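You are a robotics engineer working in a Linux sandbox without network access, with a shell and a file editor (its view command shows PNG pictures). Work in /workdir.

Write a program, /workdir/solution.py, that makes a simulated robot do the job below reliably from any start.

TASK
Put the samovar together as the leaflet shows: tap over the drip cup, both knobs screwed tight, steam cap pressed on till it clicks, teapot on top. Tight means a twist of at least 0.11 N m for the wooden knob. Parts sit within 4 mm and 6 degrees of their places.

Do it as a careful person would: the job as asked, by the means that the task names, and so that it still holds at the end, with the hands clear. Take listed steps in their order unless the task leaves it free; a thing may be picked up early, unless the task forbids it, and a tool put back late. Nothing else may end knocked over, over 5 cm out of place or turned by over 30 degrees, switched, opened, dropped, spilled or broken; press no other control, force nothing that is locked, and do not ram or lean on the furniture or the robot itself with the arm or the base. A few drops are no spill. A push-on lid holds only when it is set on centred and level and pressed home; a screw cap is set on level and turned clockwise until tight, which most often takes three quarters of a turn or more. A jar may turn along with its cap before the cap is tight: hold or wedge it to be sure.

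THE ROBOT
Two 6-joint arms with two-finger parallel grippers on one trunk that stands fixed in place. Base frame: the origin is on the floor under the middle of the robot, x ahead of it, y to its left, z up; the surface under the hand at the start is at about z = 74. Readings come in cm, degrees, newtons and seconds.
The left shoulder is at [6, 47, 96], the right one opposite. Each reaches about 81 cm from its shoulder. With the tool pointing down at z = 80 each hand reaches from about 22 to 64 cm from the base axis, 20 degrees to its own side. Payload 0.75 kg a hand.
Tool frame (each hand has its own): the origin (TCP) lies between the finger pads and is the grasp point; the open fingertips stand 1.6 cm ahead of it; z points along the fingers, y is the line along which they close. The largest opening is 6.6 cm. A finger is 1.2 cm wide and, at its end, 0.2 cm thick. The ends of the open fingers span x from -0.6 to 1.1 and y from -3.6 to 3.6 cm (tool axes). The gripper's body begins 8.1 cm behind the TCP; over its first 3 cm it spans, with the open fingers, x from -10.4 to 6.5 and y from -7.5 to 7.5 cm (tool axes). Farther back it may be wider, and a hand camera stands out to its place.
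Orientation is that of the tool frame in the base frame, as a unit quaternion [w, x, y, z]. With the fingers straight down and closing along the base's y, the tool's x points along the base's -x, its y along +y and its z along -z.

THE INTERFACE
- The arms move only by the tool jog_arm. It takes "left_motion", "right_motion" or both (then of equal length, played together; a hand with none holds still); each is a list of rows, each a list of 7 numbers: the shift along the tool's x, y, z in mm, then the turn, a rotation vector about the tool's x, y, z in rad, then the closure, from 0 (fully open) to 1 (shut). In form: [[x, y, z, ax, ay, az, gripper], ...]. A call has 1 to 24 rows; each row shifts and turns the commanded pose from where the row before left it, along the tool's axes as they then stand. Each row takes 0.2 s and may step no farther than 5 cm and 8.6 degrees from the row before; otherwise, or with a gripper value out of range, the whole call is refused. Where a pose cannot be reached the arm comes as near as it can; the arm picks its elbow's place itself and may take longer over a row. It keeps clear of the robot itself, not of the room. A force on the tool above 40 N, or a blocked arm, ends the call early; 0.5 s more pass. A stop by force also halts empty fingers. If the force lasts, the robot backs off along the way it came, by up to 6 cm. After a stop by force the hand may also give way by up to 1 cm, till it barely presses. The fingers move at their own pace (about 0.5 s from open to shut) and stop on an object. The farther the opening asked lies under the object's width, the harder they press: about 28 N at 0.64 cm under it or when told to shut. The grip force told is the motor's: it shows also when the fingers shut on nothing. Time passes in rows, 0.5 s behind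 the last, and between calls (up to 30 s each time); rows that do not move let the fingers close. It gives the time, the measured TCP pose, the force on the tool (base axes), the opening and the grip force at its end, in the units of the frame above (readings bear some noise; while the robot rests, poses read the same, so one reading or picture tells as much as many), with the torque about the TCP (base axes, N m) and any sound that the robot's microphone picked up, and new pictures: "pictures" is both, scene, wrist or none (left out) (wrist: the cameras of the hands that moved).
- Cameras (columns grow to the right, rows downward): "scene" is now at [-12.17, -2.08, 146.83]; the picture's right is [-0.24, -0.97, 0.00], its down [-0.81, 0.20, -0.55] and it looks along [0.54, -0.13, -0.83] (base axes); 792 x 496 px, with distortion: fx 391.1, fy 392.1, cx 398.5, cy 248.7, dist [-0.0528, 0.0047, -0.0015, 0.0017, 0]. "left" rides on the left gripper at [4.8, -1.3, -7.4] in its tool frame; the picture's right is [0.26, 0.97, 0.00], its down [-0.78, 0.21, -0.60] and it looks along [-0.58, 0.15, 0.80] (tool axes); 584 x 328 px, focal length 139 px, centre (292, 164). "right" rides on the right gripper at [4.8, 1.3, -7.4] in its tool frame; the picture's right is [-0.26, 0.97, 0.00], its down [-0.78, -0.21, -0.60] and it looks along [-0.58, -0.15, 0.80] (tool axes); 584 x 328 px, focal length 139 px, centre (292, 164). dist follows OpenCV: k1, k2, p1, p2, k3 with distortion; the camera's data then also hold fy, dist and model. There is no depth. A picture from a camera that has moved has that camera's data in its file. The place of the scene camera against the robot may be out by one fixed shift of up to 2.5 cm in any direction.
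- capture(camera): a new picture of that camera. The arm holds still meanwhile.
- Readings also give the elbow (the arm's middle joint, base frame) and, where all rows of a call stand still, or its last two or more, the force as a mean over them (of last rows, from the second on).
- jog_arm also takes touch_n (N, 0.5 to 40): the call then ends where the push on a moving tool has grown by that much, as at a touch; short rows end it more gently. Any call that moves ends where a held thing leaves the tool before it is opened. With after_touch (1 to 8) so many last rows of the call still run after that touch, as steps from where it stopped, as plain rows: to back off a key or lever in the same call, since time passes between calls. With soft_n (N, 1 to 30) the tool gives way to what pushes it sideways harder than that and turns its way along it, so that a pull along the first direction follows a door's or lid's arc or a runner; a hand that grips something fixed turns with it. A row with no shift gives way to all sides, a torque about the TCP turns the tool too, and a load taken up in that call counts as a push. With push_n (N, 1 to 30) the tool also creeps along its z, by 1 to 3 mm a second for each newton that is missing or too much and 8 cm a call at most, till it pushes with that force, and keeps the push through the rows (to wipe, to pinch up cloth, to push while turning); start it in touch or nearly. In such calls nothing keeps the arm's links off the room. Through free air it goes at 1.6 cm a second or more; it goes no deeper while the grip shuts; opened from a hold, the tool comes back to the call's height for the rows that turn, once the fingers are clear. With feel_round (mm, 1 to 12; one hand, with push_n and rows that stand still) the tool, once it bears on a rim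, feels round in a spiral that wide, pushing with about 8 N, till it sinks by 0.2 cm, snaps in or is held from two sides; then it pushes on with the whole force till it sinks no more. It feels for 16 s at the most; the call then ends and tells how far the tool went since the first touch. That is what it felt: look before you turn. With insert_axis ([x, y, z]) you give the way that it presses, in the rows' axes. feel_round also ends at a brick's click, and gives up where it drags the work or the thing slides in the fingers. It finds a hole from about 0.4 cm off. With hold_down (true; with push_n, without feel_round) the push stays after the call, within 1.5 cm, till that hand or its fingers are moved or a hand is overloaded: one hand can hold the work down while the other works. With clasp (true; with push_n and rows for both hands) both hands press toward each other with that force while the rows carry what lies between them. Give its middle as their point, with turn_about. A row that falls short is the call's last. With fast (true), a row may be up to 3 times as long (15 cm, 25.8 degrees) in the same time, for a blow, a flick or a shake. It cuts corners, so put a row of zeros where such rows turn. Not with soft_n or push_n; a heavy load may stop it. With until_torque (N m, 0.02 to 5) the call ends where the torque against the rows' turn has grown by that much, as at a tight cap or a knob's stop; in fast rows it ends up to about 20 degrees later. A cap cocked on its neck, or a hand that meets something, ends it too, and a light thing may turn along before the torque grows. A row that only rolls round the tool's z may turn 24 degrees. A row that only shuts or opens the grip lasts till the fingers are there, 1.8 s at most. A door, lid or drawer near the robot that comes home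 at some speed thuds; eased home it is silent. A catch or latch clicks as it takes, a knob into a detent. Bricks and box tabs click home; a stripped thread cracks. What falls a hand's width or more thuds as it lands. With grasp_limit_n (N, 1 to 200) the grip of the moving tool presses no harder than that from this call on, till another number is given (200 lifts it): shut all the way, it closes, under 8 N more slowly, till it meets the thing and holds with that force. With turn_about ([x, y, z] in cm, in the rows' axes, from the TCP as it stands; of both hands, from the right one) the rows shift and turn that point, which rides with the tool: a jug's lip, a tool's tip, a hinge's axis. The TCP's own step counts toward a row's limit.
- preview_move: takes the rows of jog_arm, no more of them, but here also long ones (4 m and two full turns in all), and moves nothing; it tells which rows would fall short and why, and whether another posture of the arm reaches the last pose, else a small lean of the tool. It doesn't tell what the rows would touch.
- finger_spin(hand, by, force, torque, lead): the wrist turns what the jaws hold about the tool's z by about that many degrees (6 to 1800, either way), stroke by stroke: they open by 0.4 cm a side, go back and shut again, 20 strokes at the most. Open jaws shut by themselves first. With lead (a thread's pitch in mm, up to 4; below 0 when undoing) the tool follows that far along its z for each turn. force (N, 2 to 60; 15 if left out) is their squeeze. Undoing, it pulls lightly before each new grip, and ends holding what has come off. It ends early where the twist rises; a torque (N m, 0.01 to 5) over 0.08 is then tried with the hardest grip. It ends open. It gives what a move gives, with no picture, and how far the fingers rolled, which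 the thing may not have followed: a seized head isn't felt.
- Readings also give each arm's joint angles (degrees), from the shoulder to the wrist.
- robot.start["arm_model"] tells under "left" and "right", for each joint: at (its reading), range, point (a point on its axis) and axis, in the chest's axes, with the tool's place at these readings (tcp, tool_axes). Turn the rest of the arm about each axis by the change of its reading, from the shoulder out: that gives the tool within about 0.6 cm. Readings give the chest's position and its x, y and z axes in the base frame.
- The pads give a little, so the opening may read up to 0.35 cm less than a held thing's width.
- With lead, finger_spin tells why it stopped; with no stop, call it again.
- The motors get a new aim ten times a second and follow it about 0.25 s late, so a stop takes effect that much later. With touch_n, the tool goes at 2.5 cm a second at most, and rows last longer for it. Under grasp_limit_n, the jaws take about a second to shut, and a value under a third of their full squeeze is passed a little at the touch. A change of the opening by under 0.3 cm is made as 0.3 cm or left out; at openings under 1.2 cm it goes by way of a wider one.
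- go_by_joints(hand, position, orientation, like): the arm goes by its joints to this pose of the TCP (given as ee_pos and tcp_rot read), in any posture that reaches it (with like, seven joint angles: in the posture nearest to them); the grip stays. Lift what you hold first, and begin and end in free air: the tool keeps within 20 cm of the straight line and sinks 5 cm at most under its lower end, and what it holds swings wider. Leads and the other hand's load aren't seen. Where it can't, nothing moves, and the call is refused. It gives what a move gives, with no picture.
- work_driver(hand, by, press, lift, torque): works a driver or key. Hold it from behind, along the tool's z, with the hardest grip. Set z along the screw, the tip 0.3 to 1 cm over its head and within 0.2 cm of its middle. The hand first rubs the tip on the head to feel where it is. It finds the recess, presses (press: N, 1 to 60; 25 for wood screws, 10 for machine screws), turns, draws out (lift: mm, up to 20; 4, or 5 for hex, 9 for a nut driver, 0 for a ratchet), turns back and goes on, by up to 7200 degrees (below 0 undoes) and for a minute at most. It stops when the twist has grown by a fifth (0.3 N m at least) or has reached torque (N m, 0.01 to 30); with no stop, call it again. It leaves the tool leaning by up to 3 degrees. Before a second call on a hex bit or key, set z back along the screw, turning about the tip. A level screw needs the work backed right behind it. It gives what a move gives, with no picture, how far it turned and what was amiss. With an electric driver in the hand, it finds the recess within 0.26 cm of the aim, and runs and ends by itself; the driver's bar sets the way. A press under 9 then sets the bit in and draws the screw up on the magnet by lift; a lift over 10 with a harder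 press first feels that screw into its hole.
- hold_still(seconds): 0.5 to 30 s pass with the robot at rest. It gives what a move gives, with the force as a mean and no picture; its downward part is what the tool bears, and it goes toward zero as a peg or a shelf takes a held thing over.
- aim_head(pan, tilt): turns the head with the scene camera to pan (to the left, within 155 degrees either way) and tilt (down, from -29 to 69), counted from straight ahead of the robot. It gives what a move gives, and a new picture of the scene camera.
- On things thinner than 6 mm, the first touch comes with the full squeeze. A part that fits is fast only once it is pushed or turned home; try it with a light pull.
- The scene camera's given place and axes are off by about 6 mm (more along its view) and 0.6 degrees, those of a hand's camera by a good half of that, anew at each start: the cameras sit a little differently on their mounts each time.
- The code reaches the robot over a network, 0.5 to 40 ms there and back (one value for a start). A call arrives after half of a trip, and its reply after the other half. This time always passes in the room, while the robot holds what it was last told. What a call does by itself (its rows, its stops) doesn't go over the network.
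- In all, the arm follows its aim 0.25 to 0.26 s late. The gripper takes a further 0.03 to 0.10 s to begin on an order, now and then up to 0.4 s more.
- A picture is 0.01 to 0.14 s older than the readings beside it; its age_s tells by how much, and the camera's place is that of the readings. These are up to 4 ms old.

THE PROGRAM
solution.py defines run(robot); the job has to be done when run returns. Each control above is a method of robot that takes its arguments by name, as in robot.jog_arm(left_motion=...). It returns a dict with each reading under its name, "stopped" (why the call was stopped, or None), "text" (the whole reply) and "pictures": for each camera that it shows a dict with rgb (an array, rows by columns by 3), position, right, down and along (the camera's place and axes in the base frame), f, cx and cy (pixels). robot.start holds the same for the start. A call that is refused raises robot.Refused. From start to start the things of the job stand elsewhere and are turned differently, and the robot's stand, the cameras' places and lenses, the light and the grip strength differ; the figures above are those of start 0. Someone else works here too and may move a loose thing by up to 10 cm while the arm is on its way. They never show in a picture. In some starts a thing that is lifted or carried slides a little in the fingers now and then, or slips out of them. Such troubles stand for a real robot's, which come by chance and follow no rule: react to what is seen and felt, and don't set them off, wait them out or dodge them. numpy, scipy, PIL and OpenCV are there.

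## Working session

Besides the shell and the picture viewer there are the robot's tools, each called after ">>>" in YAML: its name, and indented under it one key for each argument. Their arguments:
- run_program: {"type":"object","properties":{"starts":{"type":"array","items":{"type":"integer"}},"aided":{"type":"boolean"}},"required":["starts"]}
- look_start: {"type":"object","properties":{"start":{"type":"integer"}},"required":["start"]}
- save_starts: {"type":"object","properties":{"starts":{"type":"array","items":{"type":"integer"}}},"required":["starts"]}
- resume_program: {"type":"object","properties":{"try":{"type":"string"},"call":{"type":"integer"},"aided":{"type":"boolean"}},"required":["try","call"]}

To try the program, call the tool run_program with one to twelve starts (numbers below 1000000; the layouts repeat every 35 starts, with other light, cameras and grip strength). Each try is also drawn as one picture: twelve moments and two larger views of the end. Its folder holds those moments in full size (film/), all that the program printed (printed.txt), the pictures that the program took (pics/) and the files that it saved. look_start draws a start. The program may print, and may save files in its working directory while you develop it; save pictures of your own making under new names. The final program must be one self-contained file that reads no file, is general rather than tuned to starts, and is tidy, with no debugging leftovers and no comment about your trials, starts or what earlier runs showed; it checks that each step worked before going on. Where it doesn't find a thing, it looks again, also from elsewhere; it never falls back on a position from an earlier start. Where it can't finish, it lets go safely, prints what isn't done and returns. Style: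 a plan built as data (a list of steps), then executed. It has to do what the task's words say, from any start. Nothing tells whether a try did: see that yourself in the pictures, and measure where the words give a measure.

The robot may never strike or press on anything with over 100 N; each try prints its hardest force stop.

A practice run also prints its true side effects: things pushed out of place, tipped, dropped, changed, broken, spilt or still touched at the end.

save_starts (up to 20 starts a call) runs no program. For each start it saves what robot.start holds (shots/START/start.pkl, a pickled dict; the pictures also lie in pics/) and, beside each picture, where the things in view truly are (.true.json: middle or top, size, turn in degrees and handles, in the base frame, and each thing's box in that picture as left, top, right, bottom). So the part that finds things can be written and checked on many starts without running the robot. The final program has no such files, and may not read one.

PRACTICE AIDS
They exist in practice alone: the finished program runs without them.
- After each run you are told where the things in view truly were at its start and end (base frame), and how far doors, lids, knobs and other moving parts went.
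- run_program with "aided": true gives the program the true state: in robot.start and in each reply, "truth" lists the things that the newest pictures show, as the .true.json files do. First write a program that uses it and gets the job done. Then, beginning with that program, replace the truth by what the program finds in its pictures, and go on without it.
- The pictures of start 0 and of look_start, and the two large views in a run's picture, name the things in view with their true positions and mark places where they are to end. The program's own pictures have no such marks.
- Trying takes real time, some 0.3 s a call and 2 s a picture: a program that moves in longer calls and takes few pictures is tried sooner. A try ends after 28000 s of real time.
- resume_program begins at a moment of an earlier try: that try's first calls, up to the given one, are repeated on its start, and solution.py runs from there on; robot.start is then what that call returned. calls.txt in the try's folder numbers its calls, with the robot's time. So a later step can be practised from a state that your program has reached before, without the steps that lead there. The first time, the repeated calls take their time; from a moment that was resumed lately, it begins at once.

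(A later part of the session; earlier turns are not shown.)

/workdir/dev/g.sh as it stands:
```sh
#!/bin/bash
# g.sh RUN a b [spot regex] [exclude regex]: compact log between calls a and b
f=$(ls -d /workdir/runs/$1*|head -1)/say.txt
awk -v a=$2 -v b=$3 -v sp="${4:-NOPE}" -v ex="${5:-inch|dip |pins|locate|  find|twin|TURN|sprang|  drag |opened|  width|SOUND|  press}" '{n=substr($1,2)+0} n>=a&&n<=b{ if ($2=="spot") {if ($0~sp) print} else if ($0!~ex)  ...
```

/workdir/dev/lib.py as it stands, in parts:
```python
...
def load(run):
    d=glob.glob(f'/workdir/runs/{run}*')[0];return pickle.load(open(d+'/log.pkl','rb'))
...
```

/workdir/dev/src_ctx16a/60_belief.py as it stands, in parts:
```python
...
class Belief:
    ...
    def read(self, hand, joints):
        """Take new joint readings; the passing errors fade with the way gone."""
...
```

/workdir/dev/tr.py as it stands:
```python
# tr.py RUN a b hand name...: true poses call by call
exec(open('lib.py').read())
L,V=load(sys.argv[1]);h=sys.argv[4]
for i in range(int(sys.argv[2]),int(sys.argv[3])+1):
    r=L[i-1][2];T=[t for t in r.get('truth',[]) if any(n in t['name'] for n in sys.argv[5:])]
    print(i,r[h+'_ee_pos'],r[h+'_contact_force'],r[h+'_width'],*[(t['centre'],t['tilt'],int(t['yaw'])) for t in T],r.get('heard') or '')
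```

View /workdir/v.png

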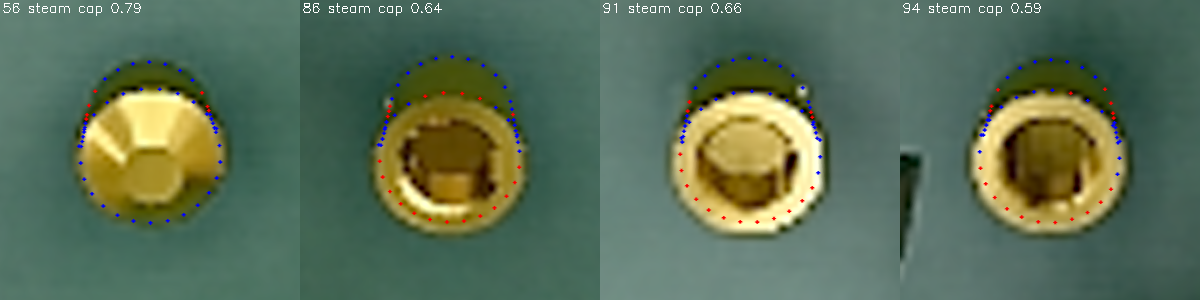

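```bash
cd /workdir/dev; python3 tr.py 057_start236 17 116 left urn | awk '{print}' | grep -n "" | python3 -c "
import sys
L=sys.stdin.read().split('\n')
k=[i for i,l in enumerate(L) if '(' in l and '], 0, -93' not in l][0]
print('\n'.join(l[:125] for l in L[k-12:k+3]))"; ./g.sh 057_start236 94 116 NOPE | cut -c1-170
```

```text
70:86 [44.89, 19.8, 80.98] [-1.6, 1.9, 1.0] 3.84 ([52.8, 33.6, 82.9], 0, -93) 
71:87 [44.89, 19.8, 80.98] [-2.5, 1.5, 0.2] 3.84 ([52.8, 33.6, 82.9], 0, -93) 
72:88 [44.95, 19.64, 81.0] [-2.1, 0.7, 0.3] 3.84 ([52.8, 33.6, 82.9], 0, -93) 
73:89 [44.91, 19.6, 81.04] [-3.0, 2.2, 0.7] 3.84 ([52.8, 33.6, 82.9], 0, -93) 
74:90 [44.84, 19.37, 81.23] [-3.3, 1.2, 0.1] 3.84 ([52.8, 33.6, 82.9], 0, -93) 
75:91 [44.84, 19.37, 81.23] [-3.3, 1.2, 0.1] 3.84 ([52.8, 33.6, 82.9], 0, -93) 
76:92 [44.84, 19.37, 81.23] [-2.1, 2.2, -0.3] 3.84 ([52.8, 33.6, 82.9], 0, -93) 
77:93 [44.95, 19.25, 81.19] [-0.4, 0.7, 0.8] 3.84 ([52.8, 33.6, 82.9], 0, -93) 
78:94 [44.95, 19.25, 81.19] [-0.4, 0.7, 0.8] 3.84 ([52.8, 33.6, 82.9], 0, -93) 
79:95 [44.95, 19.25, 81.19] [-1.0, 0.7, 0.4] 3.84 ([52.8, 33.6, 82.9], 0, -93) 
80:96 [44.29, 19.48, 80.86] [0.1, 0.4, 1.2] 3.84 ([52.8, 33.6, 82.9], 0, -93) 
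81:97 [44.31, 19.44, 81.13] [-0.3, -0.4, 0.5] 3.84 ([52.8, 33.6, 82.9], 0, -93) 
82:98 [44.72, 18.52, 82.29] [-1.0, -3.0, 5.8] 3.84 ([52.0, 41.2, 82.7], 15, -112) 
83:99 [44.72, 18.52, 82.29] [-1.0, -3.0, 5.8] 3.84 ([52.0, 41.2, 82.7], 15, -112) 
84:100 [45.19, 20.05, 78.37] [-0.6, 0.7, 1.1] 3.84 ([51.5, 41.9, 82.0], 44, -104) 
[94] inspected (0, 0, np.float64(2.43)) (89, 135, np.float64(1.59)) (89, -45, np.float64(1.48)) (89, -75, np.float64(1.46)) (89, -135, np.float64(1.45)) T c [44.3, 18.9, 
[111] pick steam cap left miss [0.2 0.62 -0.25 0. 0.01 0.03] [-23.08 44.43 86.8 -38.26 58.71 -60.18] T c [44.3, 18.9, 75.0] tilt 180 yaw -154.0 be [0.28 -0.33 -2.05]
[116] in hand [-0.63 0.03 -0.1 0.07 0.27 -1.53] T c [44.9, 20.0, 78.0] tilt 179 yaw -148.0 be [0.23 -0.3 -2.1]
[116] safe way True
```

```bash
cd /workdir/dev; cat src/70_arm.py src/55_hand.py; cat > q.py <<'E'
exec(open('lib.py').read())
L,V=load('057_start236')
for i in range(93,102):
    r=L[i-1][2];print(i,L[i-1][0],r['time'],r['left_joint angles'],r['aims']['left'].round(),r['stopped'])
E
python3 q.py; grep "^\[9[4-9]\]" /workdir/runs/057_start236/say.txt | grep -v spot | cut -c1-200
```

```text
# ---------------------------------------------------------------- arm

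SAG = np.array([0, -.1, -.5, -.1, .17, 0])  # degrees by which each joint rests off its aim
FRICTION = np.array([.15, .23, .3, .2, .15, .2])  # degrees by which it trails its aim
SAG_PER_TORQUE = np.array([0, .19, .29, .5, .3, 0])
FRICTION_PER_TORQUE = np.array([0, .09, .02, 0, 0, 0])
HEAVY = 4.5  # N of load from which the arm goes slowly, and bears no more while it slides a thing
BEARING = 14.  # N of upward force that tell of a touch, whatever the friction
JUMP = np.array([.07, .1, .12, .16, .14, .12])  # scatter of the place where a joint sticks again


class Trouble(Exception):
    """Something went wrong that a new try may mend."""


class Arm:
    """Moves one arm, making up for the sag and the friction of its joints."""

    def __init__(self, hand, call, belief):
        self.hand, self.call, self.belief = hand, call, belief
        self.closure = self.load = self.upthrust = 0.
        self.lose_aim()

    @property
    def joints(self):
        return self.belief.joints[self.hand]

    @property
    def tool(self):
        return self.belief.pose(self.hand)

    def aims_for(self, wanted, ways=0):
        """The aims that bring the joints to these readings from the sides given, or hold them there."""
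        strain = torques(self.hand, wanted, self.load)
        friction = np.diff(self.lags, axis=0)[0] / 2 + FRICTION_PER_TORQUE * abs(strain)
        return wanted - self.lags.mean(0) - SAG_PER_TORQUE * strain + ways * friction

    def lose_aim(self):
        """After a stop the commanded pose is known only roughly, and the lags learnt on the way may be wrong."""
        self.aim, self.adrift = self.joints, True
        self.lags = np.array([SAG - FRICTION, SAG + FRICTION])

    def jump(self, joints):
        """Command these joints outright; only for free air."""
        tool = chain(self.hand, joints)[-1]
        self.call('go_by_joints', hand=self.hand, position=tool[:3, 3].tolist(),
                  orientation=np.roll(Rotation.from_matrix(tool[:3, :3]).as_quat(), 1).tolist(),
                  like=np.insert(joints * READING_SIGNS[self.hand], 2, 0).tolist())
        self.aim, self.adrift = joints, False

    def send(self, aims, **options):
        """Play one row for each set of joint aims, or several where that is too far for one."""
        aims = np.vstack([self.aim, np.clip(aims, *END_STOPS)])
        counts = 1 + (row_counts(self.hand, aims) / 1.2 * np.diff(aims, axis=0)[:, :5].any(1)).astype(int)
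        aims = np.vstack([np.linspace(start, end, count + 1)[1:] for start, end, count in zip(aims, aims[1:], counts)])
        for piece in np.array_split(aims, np.ceil(len(aims) / 24)):
            tools = chain(self.hand, np.vstack([self.aim, piece]))[-1]
            steps = inv(tools[:-1]) @ tools[1:]
            rows = np.c_[steps[:, :3, 3] * 10, Rotation.from_matrix(steps[:, :3, :3]).as_rotvec(), [self.closure] * len(steps)]
            reply = self.call('jog_arm', **{self.hand + '_motion': rows.tolist()}, **options)
            self.aim, self.upthrust = piece[-1], reply.get(self.hand + '_mean force', reply[self.hand + '_contact_force'])[2]
            if reply['stopped'] or 'out of reach' in reply['text']:
                self.lose_aim()
                raise Trouble(f"the {self.hand} arm was stopped: {reply['stopped'] or 'out of reach'}")
        return reply

    def follow(self, wanted, moving=None, free=True):
        """Pass through these joint readings, a row each. In free air the lags are learnt from the outcome."""
        steps = np.diff(np.vstack([self.joints, wanted]), axis=0)
        way = abs(steps).sum(0)
        ways = np.sign(steps) * (way > .1 if moving is None else moving)
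        aims = self.aims_for(wanted, ways)
        self.send(np.vstack([aims, aims[-1]]))
        if free:
            miss = np.clip(self.joints - wanted[-1], -2, 2) * .7
            self.lags += miss * np.array([ways[-1] > 0, ways[-1] < 0]) + miss * (way > 3) * np.array([ways[-1] < 0, ways[-1] > 0])
            band = np.clip(np.diff(self.lags, axis=0)[0] / 2, .3 * FRICTION, 2 * FRICTION + .3)
            self.lags = np.where(ways[-1] > 0, self.lags[0] + band, self.lags[1] - band) + np.array([-band, band])

    def travel(self, stretches):
        """Pass along rows of joint readings, easing in and out of each."""
        if self.adrift:
            self.jump(self.aim)
        for stretch in stretches:
            gone = np.r_[0, row_counts(self.hand, stretch).cumsum()]
            rows = int(gone[-1] * (3 if self.load > HEAVY else 1.5)) + 2
            pieces = rows // 24 + 1
            for piece in range(pieces):
                marks = gone[-1] * (piece + eased(min(rows // pieces + 1, 23))) / pieces
                self.follow(np.array([np.interp(marks, gone, angles) for angles in stretch.T]).T)

    def glide(self, tool, pace=.8, free=True):
        """Go straight to a true pose nearby, by about pace cm a row."""
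        start, step = self.tool, between(self.tool, tool)
        rows = min(int(max(norm(step[:3]), 15 * norm(step[3:])) / pace) + 1, 23)
        wanted = np.array([self.belief.readings_for(self.hand, nudge(start, step * share)) for share in eased(rows)])
        if abs(np.diff(np.vstack([self.joints, wanted]), axis=0)).max() > 12:
            raise Trouble('a straight move would swing the arm')
        self.follow(wanted, free=free)

    def settle(self, tool, point=(0, 0, 0), across=.08, up=.15, tries=12):
        """Inch on till a point of the tool's frame lies where this pose puts it, stirring few joints each time."""
        weights = 1 / np.r_[across, across, up, np.radians([.7] * 3)]
        for _ in range(tries):
            miss = between(self.tool @ shift(point), tool @ shift(point)) * weights
            if max(norm(miss[:2]), abs(miss[2]), norm(miss[3:])) < 1 or self.upthrust > BEARING:
                return
            slopes = self.belief.slopes(self.hand, (self.tool @ shift(point))[:3, 3])
            slopes = slopes[:, self.belief.slots[self.hand]][:, LASTING] * weights[:, None]
            choices = []
            for moving in np.array(list(itertools.product((0, 1), repeat=6))[1:]):
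                used = slopes * moving
                change = np.linalg.solve(used.T @ used + .3 * np.eye(6), used.T @ miss)
                choices.append((norm(used @ change - miss) ** 2 + .5 * norm(used * JUMP) ** 2, change, moving))
            _, change, moving = min(choices, key=lambda choice: choice[0])
            before = self.joints  #dev
            self.follow(self.joints[None] + change, moving)
            say('      inch', miss / weights * [1, 1, 1, 57, 57, 57], 'want', change, 'got', self.joints - before)  #dev

    def before_dip(self, tool, height):
        """The pose about so high over this one from which a dip leads to it."""
        slopes = jacobian(chain(self.hand, solve(self.hand, tool)))[:, 1]
        return nudge(tool, slopes * height / slopes[2])

    def dip(self, drop, resistance=6.):
        """Sink by the shoulder alone, which strays least. False: the hand met resistance (N), which ends the move."""
        start, aim = self.tool[2, 3], self.aims_for(self.joints, np.eye(6)[1])
        asked, forces, behind = 0., [], []
        while start - self.tool[2, 3] < drop:
            asked += .2
            self.send(np.array([self.lowered(aim, asked)] * 3))
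            forces.append(self.upthrust)
            behind.append(asked - start + self.tool[2, 3])
            say(f'      dip {asked:.1f} {start - self.tool[2, 3]:.2f} F {forces[-1]}')  #dev
            if len(forces) > 2 and forces[-1] - np.median(forces[:-2]) > resistance and behind[-1] > behind[-3] + .2 or behind[-1] > 1.6:
                return False
        return len(forces) < 3 or np.mean(forces[-2:]) - forces[0] < resistance

    def lowered(self, aim, drop):
        """These aims with the shoulder's changed so that the tool sinks by drop."""
        return aim - np.eye(6)[1] * drop / jacobian(chain(self.hand, self.joints))[2, 1]

    def roll(self, angle, others=None, **options):
        """Turn the last joint alone; where other aims are given for the rest, these are taken up with its first few degrees."""
        if others is not None:
            self.send(np.r_[others, np.clip(angle, self.aim[5] - 6, self.aim[5] + 6)][None])
        rows = int(np.ceil(abs(angle - self.aim[5]) / 23 - 1e-6))
        if rows:
            self.send(np.linspace(self.aim, np.r_[self.aim[:5], angle], rows + 1)[1:], **options)

    def bear(self, load, joints=None):
        """Change smoothly to bearing this load, where the arm is or at the given readings."""
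        self.load = load
        aim = self.aims_for(self.joints if joints is None else joints)
        rows = min(int(norm((aim - self.aim) * JOINT_SWEEP) / .7) + 1, 22)
        self.send(np.vstack([np.linspace(self.aim, aim, rows + 1)[1:], aim, aim]))

    def set_fingers(self, opening, **options):
        """Open or shut the fingers; returns the opening that they reach."""
        self.closure = float(np.clip(1 - opening / WIDEST, 0, 1))
        return self.send(np.array([self.aim] * 3), **options)[self.hand + '_width']


def row_counts(hand, joints):
    """How many rows it takes at a good pace from each set of joint angles to the next."""
    steps = strides(chain(hand, joints)[-1])
    return np.maximum(norm(steps[:, :3], axis=1) / 3.6, norm(steps[:, 3:], axis=1) / .1)


def eased(count):
    shares = np.arange(1, count + 1) / count
    return shares * shares * (3 - 2 * shares)
# ---------------------------------------------------------------- the hand
# A finger's y is counted from its pad.

TABLE, WIDEST = 74., 6.6
PAD = np.array([.15, 0, .8])
FINGER_SECTIONS = [(1.45, -.35, .7, .3), (1., -.5, .8, .5), (.4, -.75, .95, .75), (-.4, -1, 1.15, 1.1),
                   (-1.5, -1.4, 1.4, 1.5), (-2.9, -1.9, 1.7, 2), (-4.7, -2.6, 2.7, 2.6), (-6.8, -2.6, 2.6, 2.6)]
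FINGER_HULLS = [[(x, y, z) for z, xs, ys in part for x in xs for y in ys] for part in (
    [(1.65, (-.35, .7), (0, .3)), (-3.6, (-2.2, 1.85), (.4, 2.2))],
    [(-3.6, (-2.2, 1.85), (.4, 2.2)), (-4.6, (-2.7, 2.8), (.5, 2.7)), (-7, (-2.8, 2.6), (.5, 2.7))])]


def finger_shape(hand):
    """The edges that the open fingers show to their hand's camera."""
    edges = []
    for side in (1, -1):
        lines = [((-.42, .07, 1.3), (-2.64, .67, -5), (-1, -1, 0)), ((.71, .43, 1.45), (1.25, 1.33, -.9), (1, 1, .5))]
        if side == (1 if hand == 'left' else -1):
            lines.append(((.4, -.02, 1.58), (-.25, .03, 1.68), (0, -1, 1)))
        for start, end, outward in np.array(lines):
            start, end = (np.array([start, end]) + Y * WIDEST / 2) * [1, side, 1]
            edges.append(line(start, end, outward * [1, side, 1], DARK, pitch=.15))
    return Shape(0, edges, [(0, 0, WIDEST / 2, 0, 0)])


def hand_balls(opening):
    """Balls (x, y, z, radius) in the tool's frame that cover the fingers and the gripper."""
    balls = [(x, side * (opening + thick) / 2, z, thick / 2) for z, back, front, thick in FINGER_SECTIONS
             for x in np.linspace(back + thick / 2, front - thick / 2, 3) for side in (1, -1)]
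    balls += [(x, y, -10, 2.4) for x in (-8.5, -5.3, -2, 1.3, 4.6) for y in (-5.8, -2, 2, 5.8)]
    return np.array(balls + [(4.8, 0, -8.2, 2.6), (0, 0, -14, 5), (0, 0, -19, 5)])


def arm_balls(hand, joints, balls):
    """Middles and radii of the balls that ride on the tool and of those that cover the forearm."""
    frames = chain(hand, joints)
    forearm = apply(frames[2], np.outer(np.linspace(0, FOREARM, 7), Z))
    return np.concatenate([apply(frames[-1], balls[:, :3]), forearm], -2), np.r_[balls[:, 3], [5] * 7]
93 jog_arm 206.9 [34.6, 36.1, 0.0, 85.2, 2.5, 59.6, -84.9] [-34.  35.  85.  -3.  59. 131.] None
94 capture 206.9 [34.6, 36.1, 0.0, 85.2, 2.5, 59.6, -84.9] [-34.  36.  85.  -3.  60.  85.] None
95 jog_arm 208.9 [34.6, 36.1, 0.0, 85.2, 2.5, 59.6, -84.9] [-34.  36.  85.  -3.  60.  85.] None
96 jog_arm 213.0 [30.6, 36.6, 0.0, 86.1, 13.8, 60.9, -35.2] [-34.  36.  85.  -3.  60.  85.] None
97 jog_arm 217.1 [26.5, 37.2, 0.0, 86.7, 25.4, 62.3, 14.7] [-30.  36.  86. -14.  61.  35.] None
98 jog_arm 221.2 [23.5, 37.6, 0.0, 87.0, 36.7, 63.7, 64.2] [-26.  37.  86. -25.  63. -15.] None
99 capture 221.2 [23.5, 37.6, 0.0, 87.0, 36.7, 63.7, 64.2] [-22.  38.  87. -37.  64. -65.] None
100 jog_arm 223.2 [21.6, 41.8, 0.0, 87.8, 37.6, 60.4, 62.3] [-22.  38.  87. -37.  64. -65.] None
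101 capture 223.2 [21.6, 41.8, 0.0, 87.8, 37.6, 60.4, 62.3] [-21.  41.  88. -38.  60. -63.] None
[94]    find steam cap
[94]     locate 0.88 0.62 [44.49 18.43 74.01]
[94]     locate 0.81 0.56 [45.14 19.04 74.94]
[94]     locate 0.87 0.60 [44.71 18.99 75.8 ]
[94]   inspected (0, 0, np.float64(2.43)) (89, 135, np.float64(1.59)) (89, -45, np.float64(1.48)) (89, -75, np.float64(1.46)) (89, -135, np.float64(1.45)) TRUE z [74.0, 76.1] c [44.3, 18.9, 75.0] tilt
```

```bash
cd /workdir/dev; cp -r src src_ctx17a; echo > last.py; ./build.sh main.py last.py; cat build.sh; wc -l src/*; cat src/85_planner.py
```

```text
#!/bin/bash
# dev build: all modules + hooks + optional experiment file
cd /workdir/dev
{ for f in src/*.py; do cat $f; echo; echo; done; cat devhooks.py; [ -n "$1" ] && cat "$@"; } > /workdir/solution.py
python3 -c "import ast;ast.parse(open('/workdir/solution.py').read())"
    12 src/00_head.py
    89 src/10_geometry.py
    69 src/20_kinematics.py
    74 src/30_marks.py
   188 src/40_vision.py
   133 src/50_parts.py
    38 src/55_hand.py
   137 src/60_belief.py
   125 src/65_room.py
   172 src/70_arm.py
    67 src/75_grips.py
   154 src/77_finder.py
    22 src/78_plan.py
   218 src/80_rig.py
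   116 src/82_survey.py
   315 src/85_planner.py
   144 src/88_approach.py
   329 src/90_hands.py
   173 src/95_job.py
  2575 total
# ---------------------------------------------------------------- planner
# A hold is a hand with one of a part's grips. Costs tell how awkward a hold is; inf where it can't be had.

Leg = namedtuple('Leg', 'cost hand grips grip goal final')
NO_LEG = Leg(np.inf, *[None] * 5)
RELAY_COST = 4.
RELAY_WEIGHTS = {'urn': 3, 'tap key': 2, 'ring lid': 1.5}
HANDOVER_WEIGHTS = {'urn': 5, 'first knob': .8, 'second knob': .8}
STUD_REACH, EASY_REACH = 54., 61.
MOST_MOVED = 12.  # cm that a missing part may be from where it was last seen
PLACES = np.random.default_rng(0).uniform((22, -56, -180), (60, 56, 180), (1800, 3))


def reach_costs(hand, tools, rise, opening, load):
    """For an arm that comes straight down to each tool pose."""
    balls, tilts = hand_balls(opening), np.degrees(np.arccos(np.clip(-tools[..., 2, 2], -1, 1)))
    handy = (abs(tools[..., 2, 1]) < .14) & (tilts < 60)
    handy[handy] = (tools[handy][:, 2, :3] @ balls[:, :3].T - balls[:, 3]).min(1, initial=0) + tools[handy][:, 2, 3] > TABLE + .05
    joints = solve(hand, np.array([tools[handy], raised(tools[handy], rise)]))
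    slack = leeway(joints).min(0)
    costs = np.full(tilts.shape, np.inf)
    costs[handy] = (np.where(slack > 3, 2.5 * np.exp(-slack / 7), np.inf) + .5 * (tilts[handy] / 40) ** 2
                    + .2 * (joints[0, :, 3] / 45) ** 2)
    if load > HEAVY:
        excess = torques(hand, joints[0], load)[:, 1] - MOST_TORQUE
        costs[handy] += np.where(excess < 0, 3 * np.exp(excess / .4), np.inf)
    return costs


def room_costs(hand, tools, rise, opening, things):
    """For the open hand that comes straight down to each tool pose among things."""
    joints = solve(hand, np.array([raised(tools, height) for height in np.linspace(0, rise, 3)]))
    points, radii = arm_balls(hand, joints, hand_balls(opening))
    gaps = clearance(points, radii, things, False, 2.5).min(0)
    return np.where((gaps > .1) & (clearance(points[0], radii, []) > .05), 3 * np.exp(-gaps / .6), np.inf)


def swing_costs(hand, tools, others):
    """A slanted hand that rolls far between two poses tilts its load on the way, and a heavy one swings in the fingers."""
    roll = solve(hand, tools)[..., 3::2].sum(-1) - solve(hand, others)[..., 3::2].sum(-1)
    tilts = np.degrees(np.arccos(np.clip(-tools[..., 2, 2], -1, 1)))
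    return np.where(tilts * (1 - np.cos(np.radians(roll) / 2)) > 13, np.inf, 0)


def heavy(name):
    return PARTS[name].grips[0].load > HEAVY


def carrying_costs(name, poses, other):
    """The costs by pose and hold of carrying a part between each pose and the other one."""
    if not heavy(name):
        return np.zeros((len(poses), 1))
    return np.hstack([swing_costs(hand, poses[:, None] @ grips.tools, other @ grips.tools)
                      for hand, grips in itertools.product(HANDS, PARTS[name].grips)])


def holds(name):
    return [(hand, grips, tool) for hand in HANDS for grips in PARTS[name].grips for tool in grips.tools]


def holding_costs(name, poses, things=None, rise=0., most_load=np.inf):
    """The costs by the part's pose, its turn and the hold. Without things, only the reach counts."""
    turned, tables = poses[:, None] @ turn(Z, PARTS[name].turns), []
    for hand, grips in itertools.product(HANDS, PARTS[name].grips):
        tools, height = turned[:, :, None] @ grips.tools, max(rise, grips.rise)
        costs = reach_costs(hand, tools, height, grips.opening, min(grips.load, most_load))
        if things is not None and np.isfinite(costs).any():
            costs[np.isfinite(costs)] += room_costs(hand, tools[np.isfinite(costs)], height, grips.opening, things)
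        tables.append(costs + grips.drawback)
    return np.concatenate(tables, -1)


def seating_costs(name, seat, things):
    costs = holding_costs(name, seat[None], things, STEPS[name].depth + 2.5)[0]
    if STEPS[name].finish == 'screw':
        costs[:, [tool[2, 2] > -.999 for _, _, tool in holds(name)]] = np.inf
    return costs


def cheapest_route(stops, ends):
    """The cost, the first hold and the rows of the cheapest way on from row 0.

    For each place, stops holds the costs by hold, and ends the cost of going from there straight to the seat.
    """
    worth = ends
    for _ in range(3):
        arrivals = stops + RELAY_COST + worth[:, None]
        departures = stops + arrivals[1:].min(0)
        worth = np.minimum(ends, departures.min(1))
    rows = [0]
    while worth[rows[-1]] < ends[rows[-1]]:
        rows.append(1 + arrivals[1:, departures[rows[-1]].argmin()].argmin())
    return worth[0], departures[0].argmin(), rows


def make_leg(name, cost, hold, picks, puts, goal, final):
    """The leg with this hold, turned as suits best at its two ends."""
    hand, grips, tool = holds(name)[hold]
    first, last = (PARTS[name].turns[costs[:, hold].argmin()] for costs in (picks, puts))
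    return Leg(cost, hand, grips, turn(Z, first) @ tool, goal @ turn(Z, last - first), final)


def slid(start, end, shares):
    step = between(start, end) * [1, 1, 0, 0, 0, 1]
    return np.array([nudge(start, step * share) for share in shares])


def gaps_to(name, poses, things, enough=4.):
    """How near a part would come to things in each of these poses."""
    balls = shape_balls(PARTS[name].shape)
    return clearance(apply(poses, balls[:, :3]), balls[:, 3], things, False, enough)


def stacked(name, site):
    """Where a part ends if the foot stands at site."""
    step = STEPS[name]
    return site if step.onto is None else stacked(step.onto, site) @ shift(step.seat)


class Planner(Surveyor):
    """Chooses where the samovar is built, and how each part gets there."""

    def __init__(self, robot):
        super().__init__(robot)
        self.site, self.done, self.failed = None, [], []

    def loose(self):
        return [name for name in STEPS if name not in self.done]

    def seat(self, name):
        """Where a part is to end, reckoned from what is in place under it."""
        step = STEPS[name]
        if step.onto is None:
            return self.site
        return (self.belief.pose(step.onto) if step.onto in self.done else self.seat(step.onto)) @ shift(step.seat)

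    def foot_astray(self):
        """Whether the foot, set up but not yet under the urn, has left its site."""
        if 'foot' not in self.done or 'urn' in self.belief.riders('foot'):
            return False
        moved = between(self.site, self.belief.pose('foot'))
        return 'foot' not in self.known or norm(moved[:2]) > 2 or abs(moved[5]) > np.radians(10)

    def standing_costs(self, name, poses):
        """A part's base has to be on the table, and the rest of it had better be over it."""
        points = shape_balls(PARTS[name].shape)[:, :3]
        base, whole = (apply(poses, some[cv2.convexHull(np.float32(some[:, :2]), returnPoints=False)[:, 0]])
                       for some in (points[points[:, 1] > -6.5], points))
        firm, ahead = self.table_margins(base) > 1, whole[..., 0].min(-1) - PLATFORM_FRONT
        costs = .4 * np.maximum(-self.table_margins(whole), 0) + np.maximum(2 - ahead, 0)
        return np.where(firm & (ahead > 1), costs, np.inf)

    def sliding_costs(self, name, goals, room):
        """What it takes to slide a part to each goal and to clear so much room round it."""
        paths = np.array([slid(self.belief.pose(name), goal, np.linspace(.1, 1, 8)) for goal in goals])
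        costs = self.standing_costs(name, paths[:, 2:]).max(1)
        costs[norm(goals - self.belief.pose(name), axis=(1, 2)) < .01] = 0
        for other, (shape, pose) in zip(self.known, self.things()):
            if other not in (name, *self.belief.riders(name)):
                swept = gaps_to(name, paths, [(shape, pose)]).min(1) < 1.5
                covered = norm(goals[:, :2, 3] - pose[:2, 3], axis=1) < room + shape.radius
                weight = RELAY_WEIGHTS.get(other, 1) if other in self.loose() else 20
                costs += RELAY_COST * weight * (swept | covered & (other not in ('ash pan', 'grate', 'urn', 'leaflet'))) * (shape is not KNOB)
        return costs

    def building_cost(self, site, picks):
        """What it takes to bring all parts onto a foot at this site."""
        cost, things = 0, self.things(STEPS) + [(FOOT, site)]
        for name in self.loose()[1:]:
            puts = seating_costs(name, stacked(name, site), things).min(0)
            own_side = np.repeat(np.isfinite(picks[name]).reshape(2, -1).any(1), len(puts) // 2)
            relay = RELAY_COST * (RELAY_WEIGHTS.get(name, 1) + ~own_side * HANDOVER_WEIGHTS.get(name, .2)) + min(picks[name].min(), 5)
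            cost += (np.minimum(picks[name], relay) + puts).min()
            things = things + [(PARTS[name].shape, stacked(name, site))]
            if np.isinf(cost):
                break
        return cost

    def pair_knobs(self, site):
        """Give each knob the stud on its side."""
        knobs = [step.part for step in PLAN if step.finish == 'screw' and step.part in self.loose()]
        sides = np.array([(self.belief.pose(name)[1, 3], stacked(name, site)[1, 3]) for name in knobs])
        if len(knobs) == 2 and np.diff(sides, axis=0).prod() < 0:
            self.belief.swap(*knobs)

    def choose_site(self):
        """Choose the place for the foot at which all can be done with the least ado. False: it stands there."""
        start = self.belief.pose('foot')
        grid = np.array(list(itertools.product(np.arange(27, 52.), np.arange(-24, 25., 2), range(-165, 166, 15))))
        sites = np.vstack([start[None], placed_at(grid + [0, 0, heading(start[:3, 0])], UPRIGHT)])
        shoulders = np.array([SHOULDERS[hand][:2] for hand in HANDS])
        reaches = norm(apply(sites, np.c_[STUDS + [SOCKET], [0] * 3])[..., None, :2] - shoulders, axis=-1).min(-1)
        effort = np.r_[0, 5 + norm(grid[:, :2] - start[:2, 3], axis=1) / 10 + abs(grid[:, 2]) / 9]
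        effort += np.exp((reaches - STUD_REACH - [0, 0, 4]) / .7).sum(1)
        guess = self.standing_costs('foot', sites)
        for name in self.loose()[1:]:
            shoulder = shoulders[norm(shoulders - self.belief.pose(name)[:2, 3], axis=1).argmin()]
            excess = norm(sites[:, :2, 3] - shoulder, axis=1) - EASY_REACH + 4 * (name == 'urn')
            guess += np.clip(excess / 2, 0, RELAY_COST) * RELAY_WEIGHTS.get(name, 1)
        best = np.union1d(np.argsort(effort + guess)[:400], 0)
        guess[best] -= self.standing_costs('foot', sites[best]).clip(0, 99)
        effort[best] += self.sliding_costs('foot', sites[best], 13)
        self.pair_knobs(start)
        picks = {name: holding_costs(name, self.lifting_place(name)[None], self.things(STEPS))[0].min(0) for name in STEPS}
        costs = {}
        for k in [0, *best[np.argsort((effort + guess)[best])][:60]]:
            if len(costs) < 14 or np.isinf(min(costs.values())):
                costs[k] = effort[k] + self.building_cost(sites[k], picks)
        if np.isinf(min(costs.values())):
            raise Trouble('no place on the table is fit to build on')
        self.site = sites[min(costs, key=costs.get)]
        self.pair_knobs(self.site)
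        return min(costs, key=costs.get) > 0

    def lifting_place(self, name):
        """Where a part is best lifted from: where it stands or, for a heavy one that is too far out, a place nearby."""
        start = self.belief.pose(name)
        if not heavy(name):
            return start
        steps = np.array([(0, 0, 0)] + list(itertools.product(range(-12, 1, 2), range(-8, 9, 2), [0])))
        goals = np.array([shift(step) @ start for step in steps])
        costs = holding_costs(name, goals).min((1, 2))
        costs[1:] += 2 + norm(steps[1:], axis=1) / 10 + self.sliding_costs(name, goals[1:], -np.inf)
        return goals[costs.argmin()]

    def spots(self, name):
        """Free places on the table for a part, upright or no farther from that than it is now, and what speaks against each."""
        pose = self.belief.pose(name)
        poses = placed_at(PLACES, UPRIGHT)
        for k, rest in enumerate(rest for rest in PARTS[name].rests + PARTS[name].falls if 0 < lean(rest) < lean(pose) + 10):
            poses[k::3] = placed_at(PLACES[k::3], rest)
        margins = self.table_margins(apply(poses, shape_balls(PARTS[name].shape)[:, :3]))
        gaps = gaps_to(name, poses, self.things([name]), 8)
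        costs = 2 * np.exp(-gaps / 3) + 3 * np.exp(-margins / 7) + norm(poses[:, :3, 3] - pose[:3, 3], axis=1) / 150
        if self.missing():
            costs += MOST_MOVED - gaps_to(name, poses, [(PARTS[lost].shape, self.belief.pose(lost)) for lost in self.missing()], MOST_MOVED)
        free = np.flatnonzero(np.minimum(gaps, margins) > 2)[:400]
        return poses[free], costs[free]

    def retry_costs(self, name):
        """By a part's turn and the hold: what speaks against taking it from about a tool pose that has failed before."""
        tools = self.belief.pose(name) @ turn(Z, PARTS[name].turns)[:, None] @ np.array([tool for _, _, tool in holds(name)])
        return sum(2 * np.exp(-norm((tools - tool) * [1, 1, 1, .3], axis=(-1, -2)) ** 2) for tool in self.failed)

    def next_leg(self, name, without=(), keep_clear=()):
        """The first leg of the cheapest way to a part's seat.

        The last leg is planned for the time when the part's turn comes, and starts outside keep_clear.
        """
        earlier = list(itertools.takewhile(lambda other: other != name, self.loose()))
        built = [(PARTS[other].shape, self.seat(other)) for other in earlier]
        now, then = self.things([name, *without]), self.things([name, *without, *earlier]) + built
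        puts = seating_costs(name, self.seat(name), self.things(self.loose()) + built if earlier else now)

        def last_legs(poses, costs):
            gaps = gaps_to(name, poses, built + list(keep_clear))[:, None]
            crowding = np.where(gaps > 1.2, 3 * np.exp((1.2 - gaps) / .7), np.inf)
            return costs.min(1) + carrying_costs(name, poses, self.seat(name)) + puts.min(0) + crowding

        start = self.belief.pose(name)[None]
        picks = holding_costs(name, start, then) + self.retry_costs(name)
        direct = last_legs(start, picks).min()
        last = make_leg(name, direct, last_legs(start, picks).argmin(), picks[0], puts, self.seat(name), True)
        if direct < RELAY_COST + puts.min() + 2 or np.isinf(puts.min()):
            return last if np.isfinite(direct) else NO_LEG
        spots, drawbacks = self.spots(name)
        spots, drawbacks = np.vstack([start, spots]), np.r_[0, drawbacks]
        stops = holding_costs(name, spots) + drawbacks[:, None, None] / 2
        ends, unsure, rows = last_legs(spots, stops).min(1), set(range(len(spots))), [0]
        swings = carrying_costs(name, spots, start)
        while unsure & set(rows):
            for row in unsure & set(rows):
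                extra = drawbacks[row] / 2 if row else self.retry_costs(name)
                stops[row] = holding_costs(name, spots[row, None], now)[0] + extra
                ends[row] = last_legs(spots[row, None], holding_costs(name, spots[row, None], then) + extra).min()
                unsure.remove(row)
            cost, hold, rows = cheapest_route(stops.min(1) + swings, ends)
        if len(rows) > 1:
            return make_leg(name, cost, hold, stops[0], stops[rows[1]], spots[rows[1]], False)
        return last if np.isfinite(direct) else NO_LEG

    def slide_leg(self, name, goal, without=()):
        """The leg that slides a part as far toward a goal as one grip allows."""
        start, around = self.belief.pose(name), self.things([name, *without])
        for share in (1, .7, .5, .3, .2):
            path = slid(start, goal, np.linspace(0, share, 5))
            worst = holding_costs(name, path, around, most_load=HEAVY).max(0) + self.retry_costs(name)
            if worst.min() < 6:
                break
        return make_leg(name, worst.min(), worst.min(0).argmin(), worst, worst, path[-1], share == 1)

    def leg_aside(self, name, leg):
        """The leg to a free place on the table for a part that is in the hand, away from the end of the leg that has failed."""
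        spots, costs = self.spots(name)
        tools = spots @ leg.grip
        costs += RELAY_COST * (norm(spots[:, :2, 3] - leg.goal[:2, 3], axis=1) < 8)
        costs += reach_costs(leg.hand, tools, leg.grips.rise, leg.grips.opening, leg.grips.load)
        if heavy(name):
            costs += swing_costs(leg.hand, tools, self.arms[leg.hand].tool)
        near = np.isfinite(costs)
        if near.any():
            costs[near] += room_costs(leg.hand, tools[near], leg.grips.rise, leg.grips.opening, self.things([name]))
        if np.isinf(costs.min(initial=np.inf)):
            raise Trouble(f'no room to put the {name} down')
        return leg._replace(goal=spots[costs.argmin()], final=False)

    def blocker(self, name, plan):
        """A loose part that has to go before plan(without) finds a leg for this one, if there is any."""
        here = self.belief.pose(name)[:3, 3]
        others = sorted(set(self.loose()) - {name, 'foot'},
                        key=lambda other: norm(self.belief.pose(other)[:3, 3] - here) - PARTS[other].shape.radius)
        for count, other in enumerate(others[:4], 1):
            if np.isfinite(plan(others[:count]).cost):
                return other
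        return None
```

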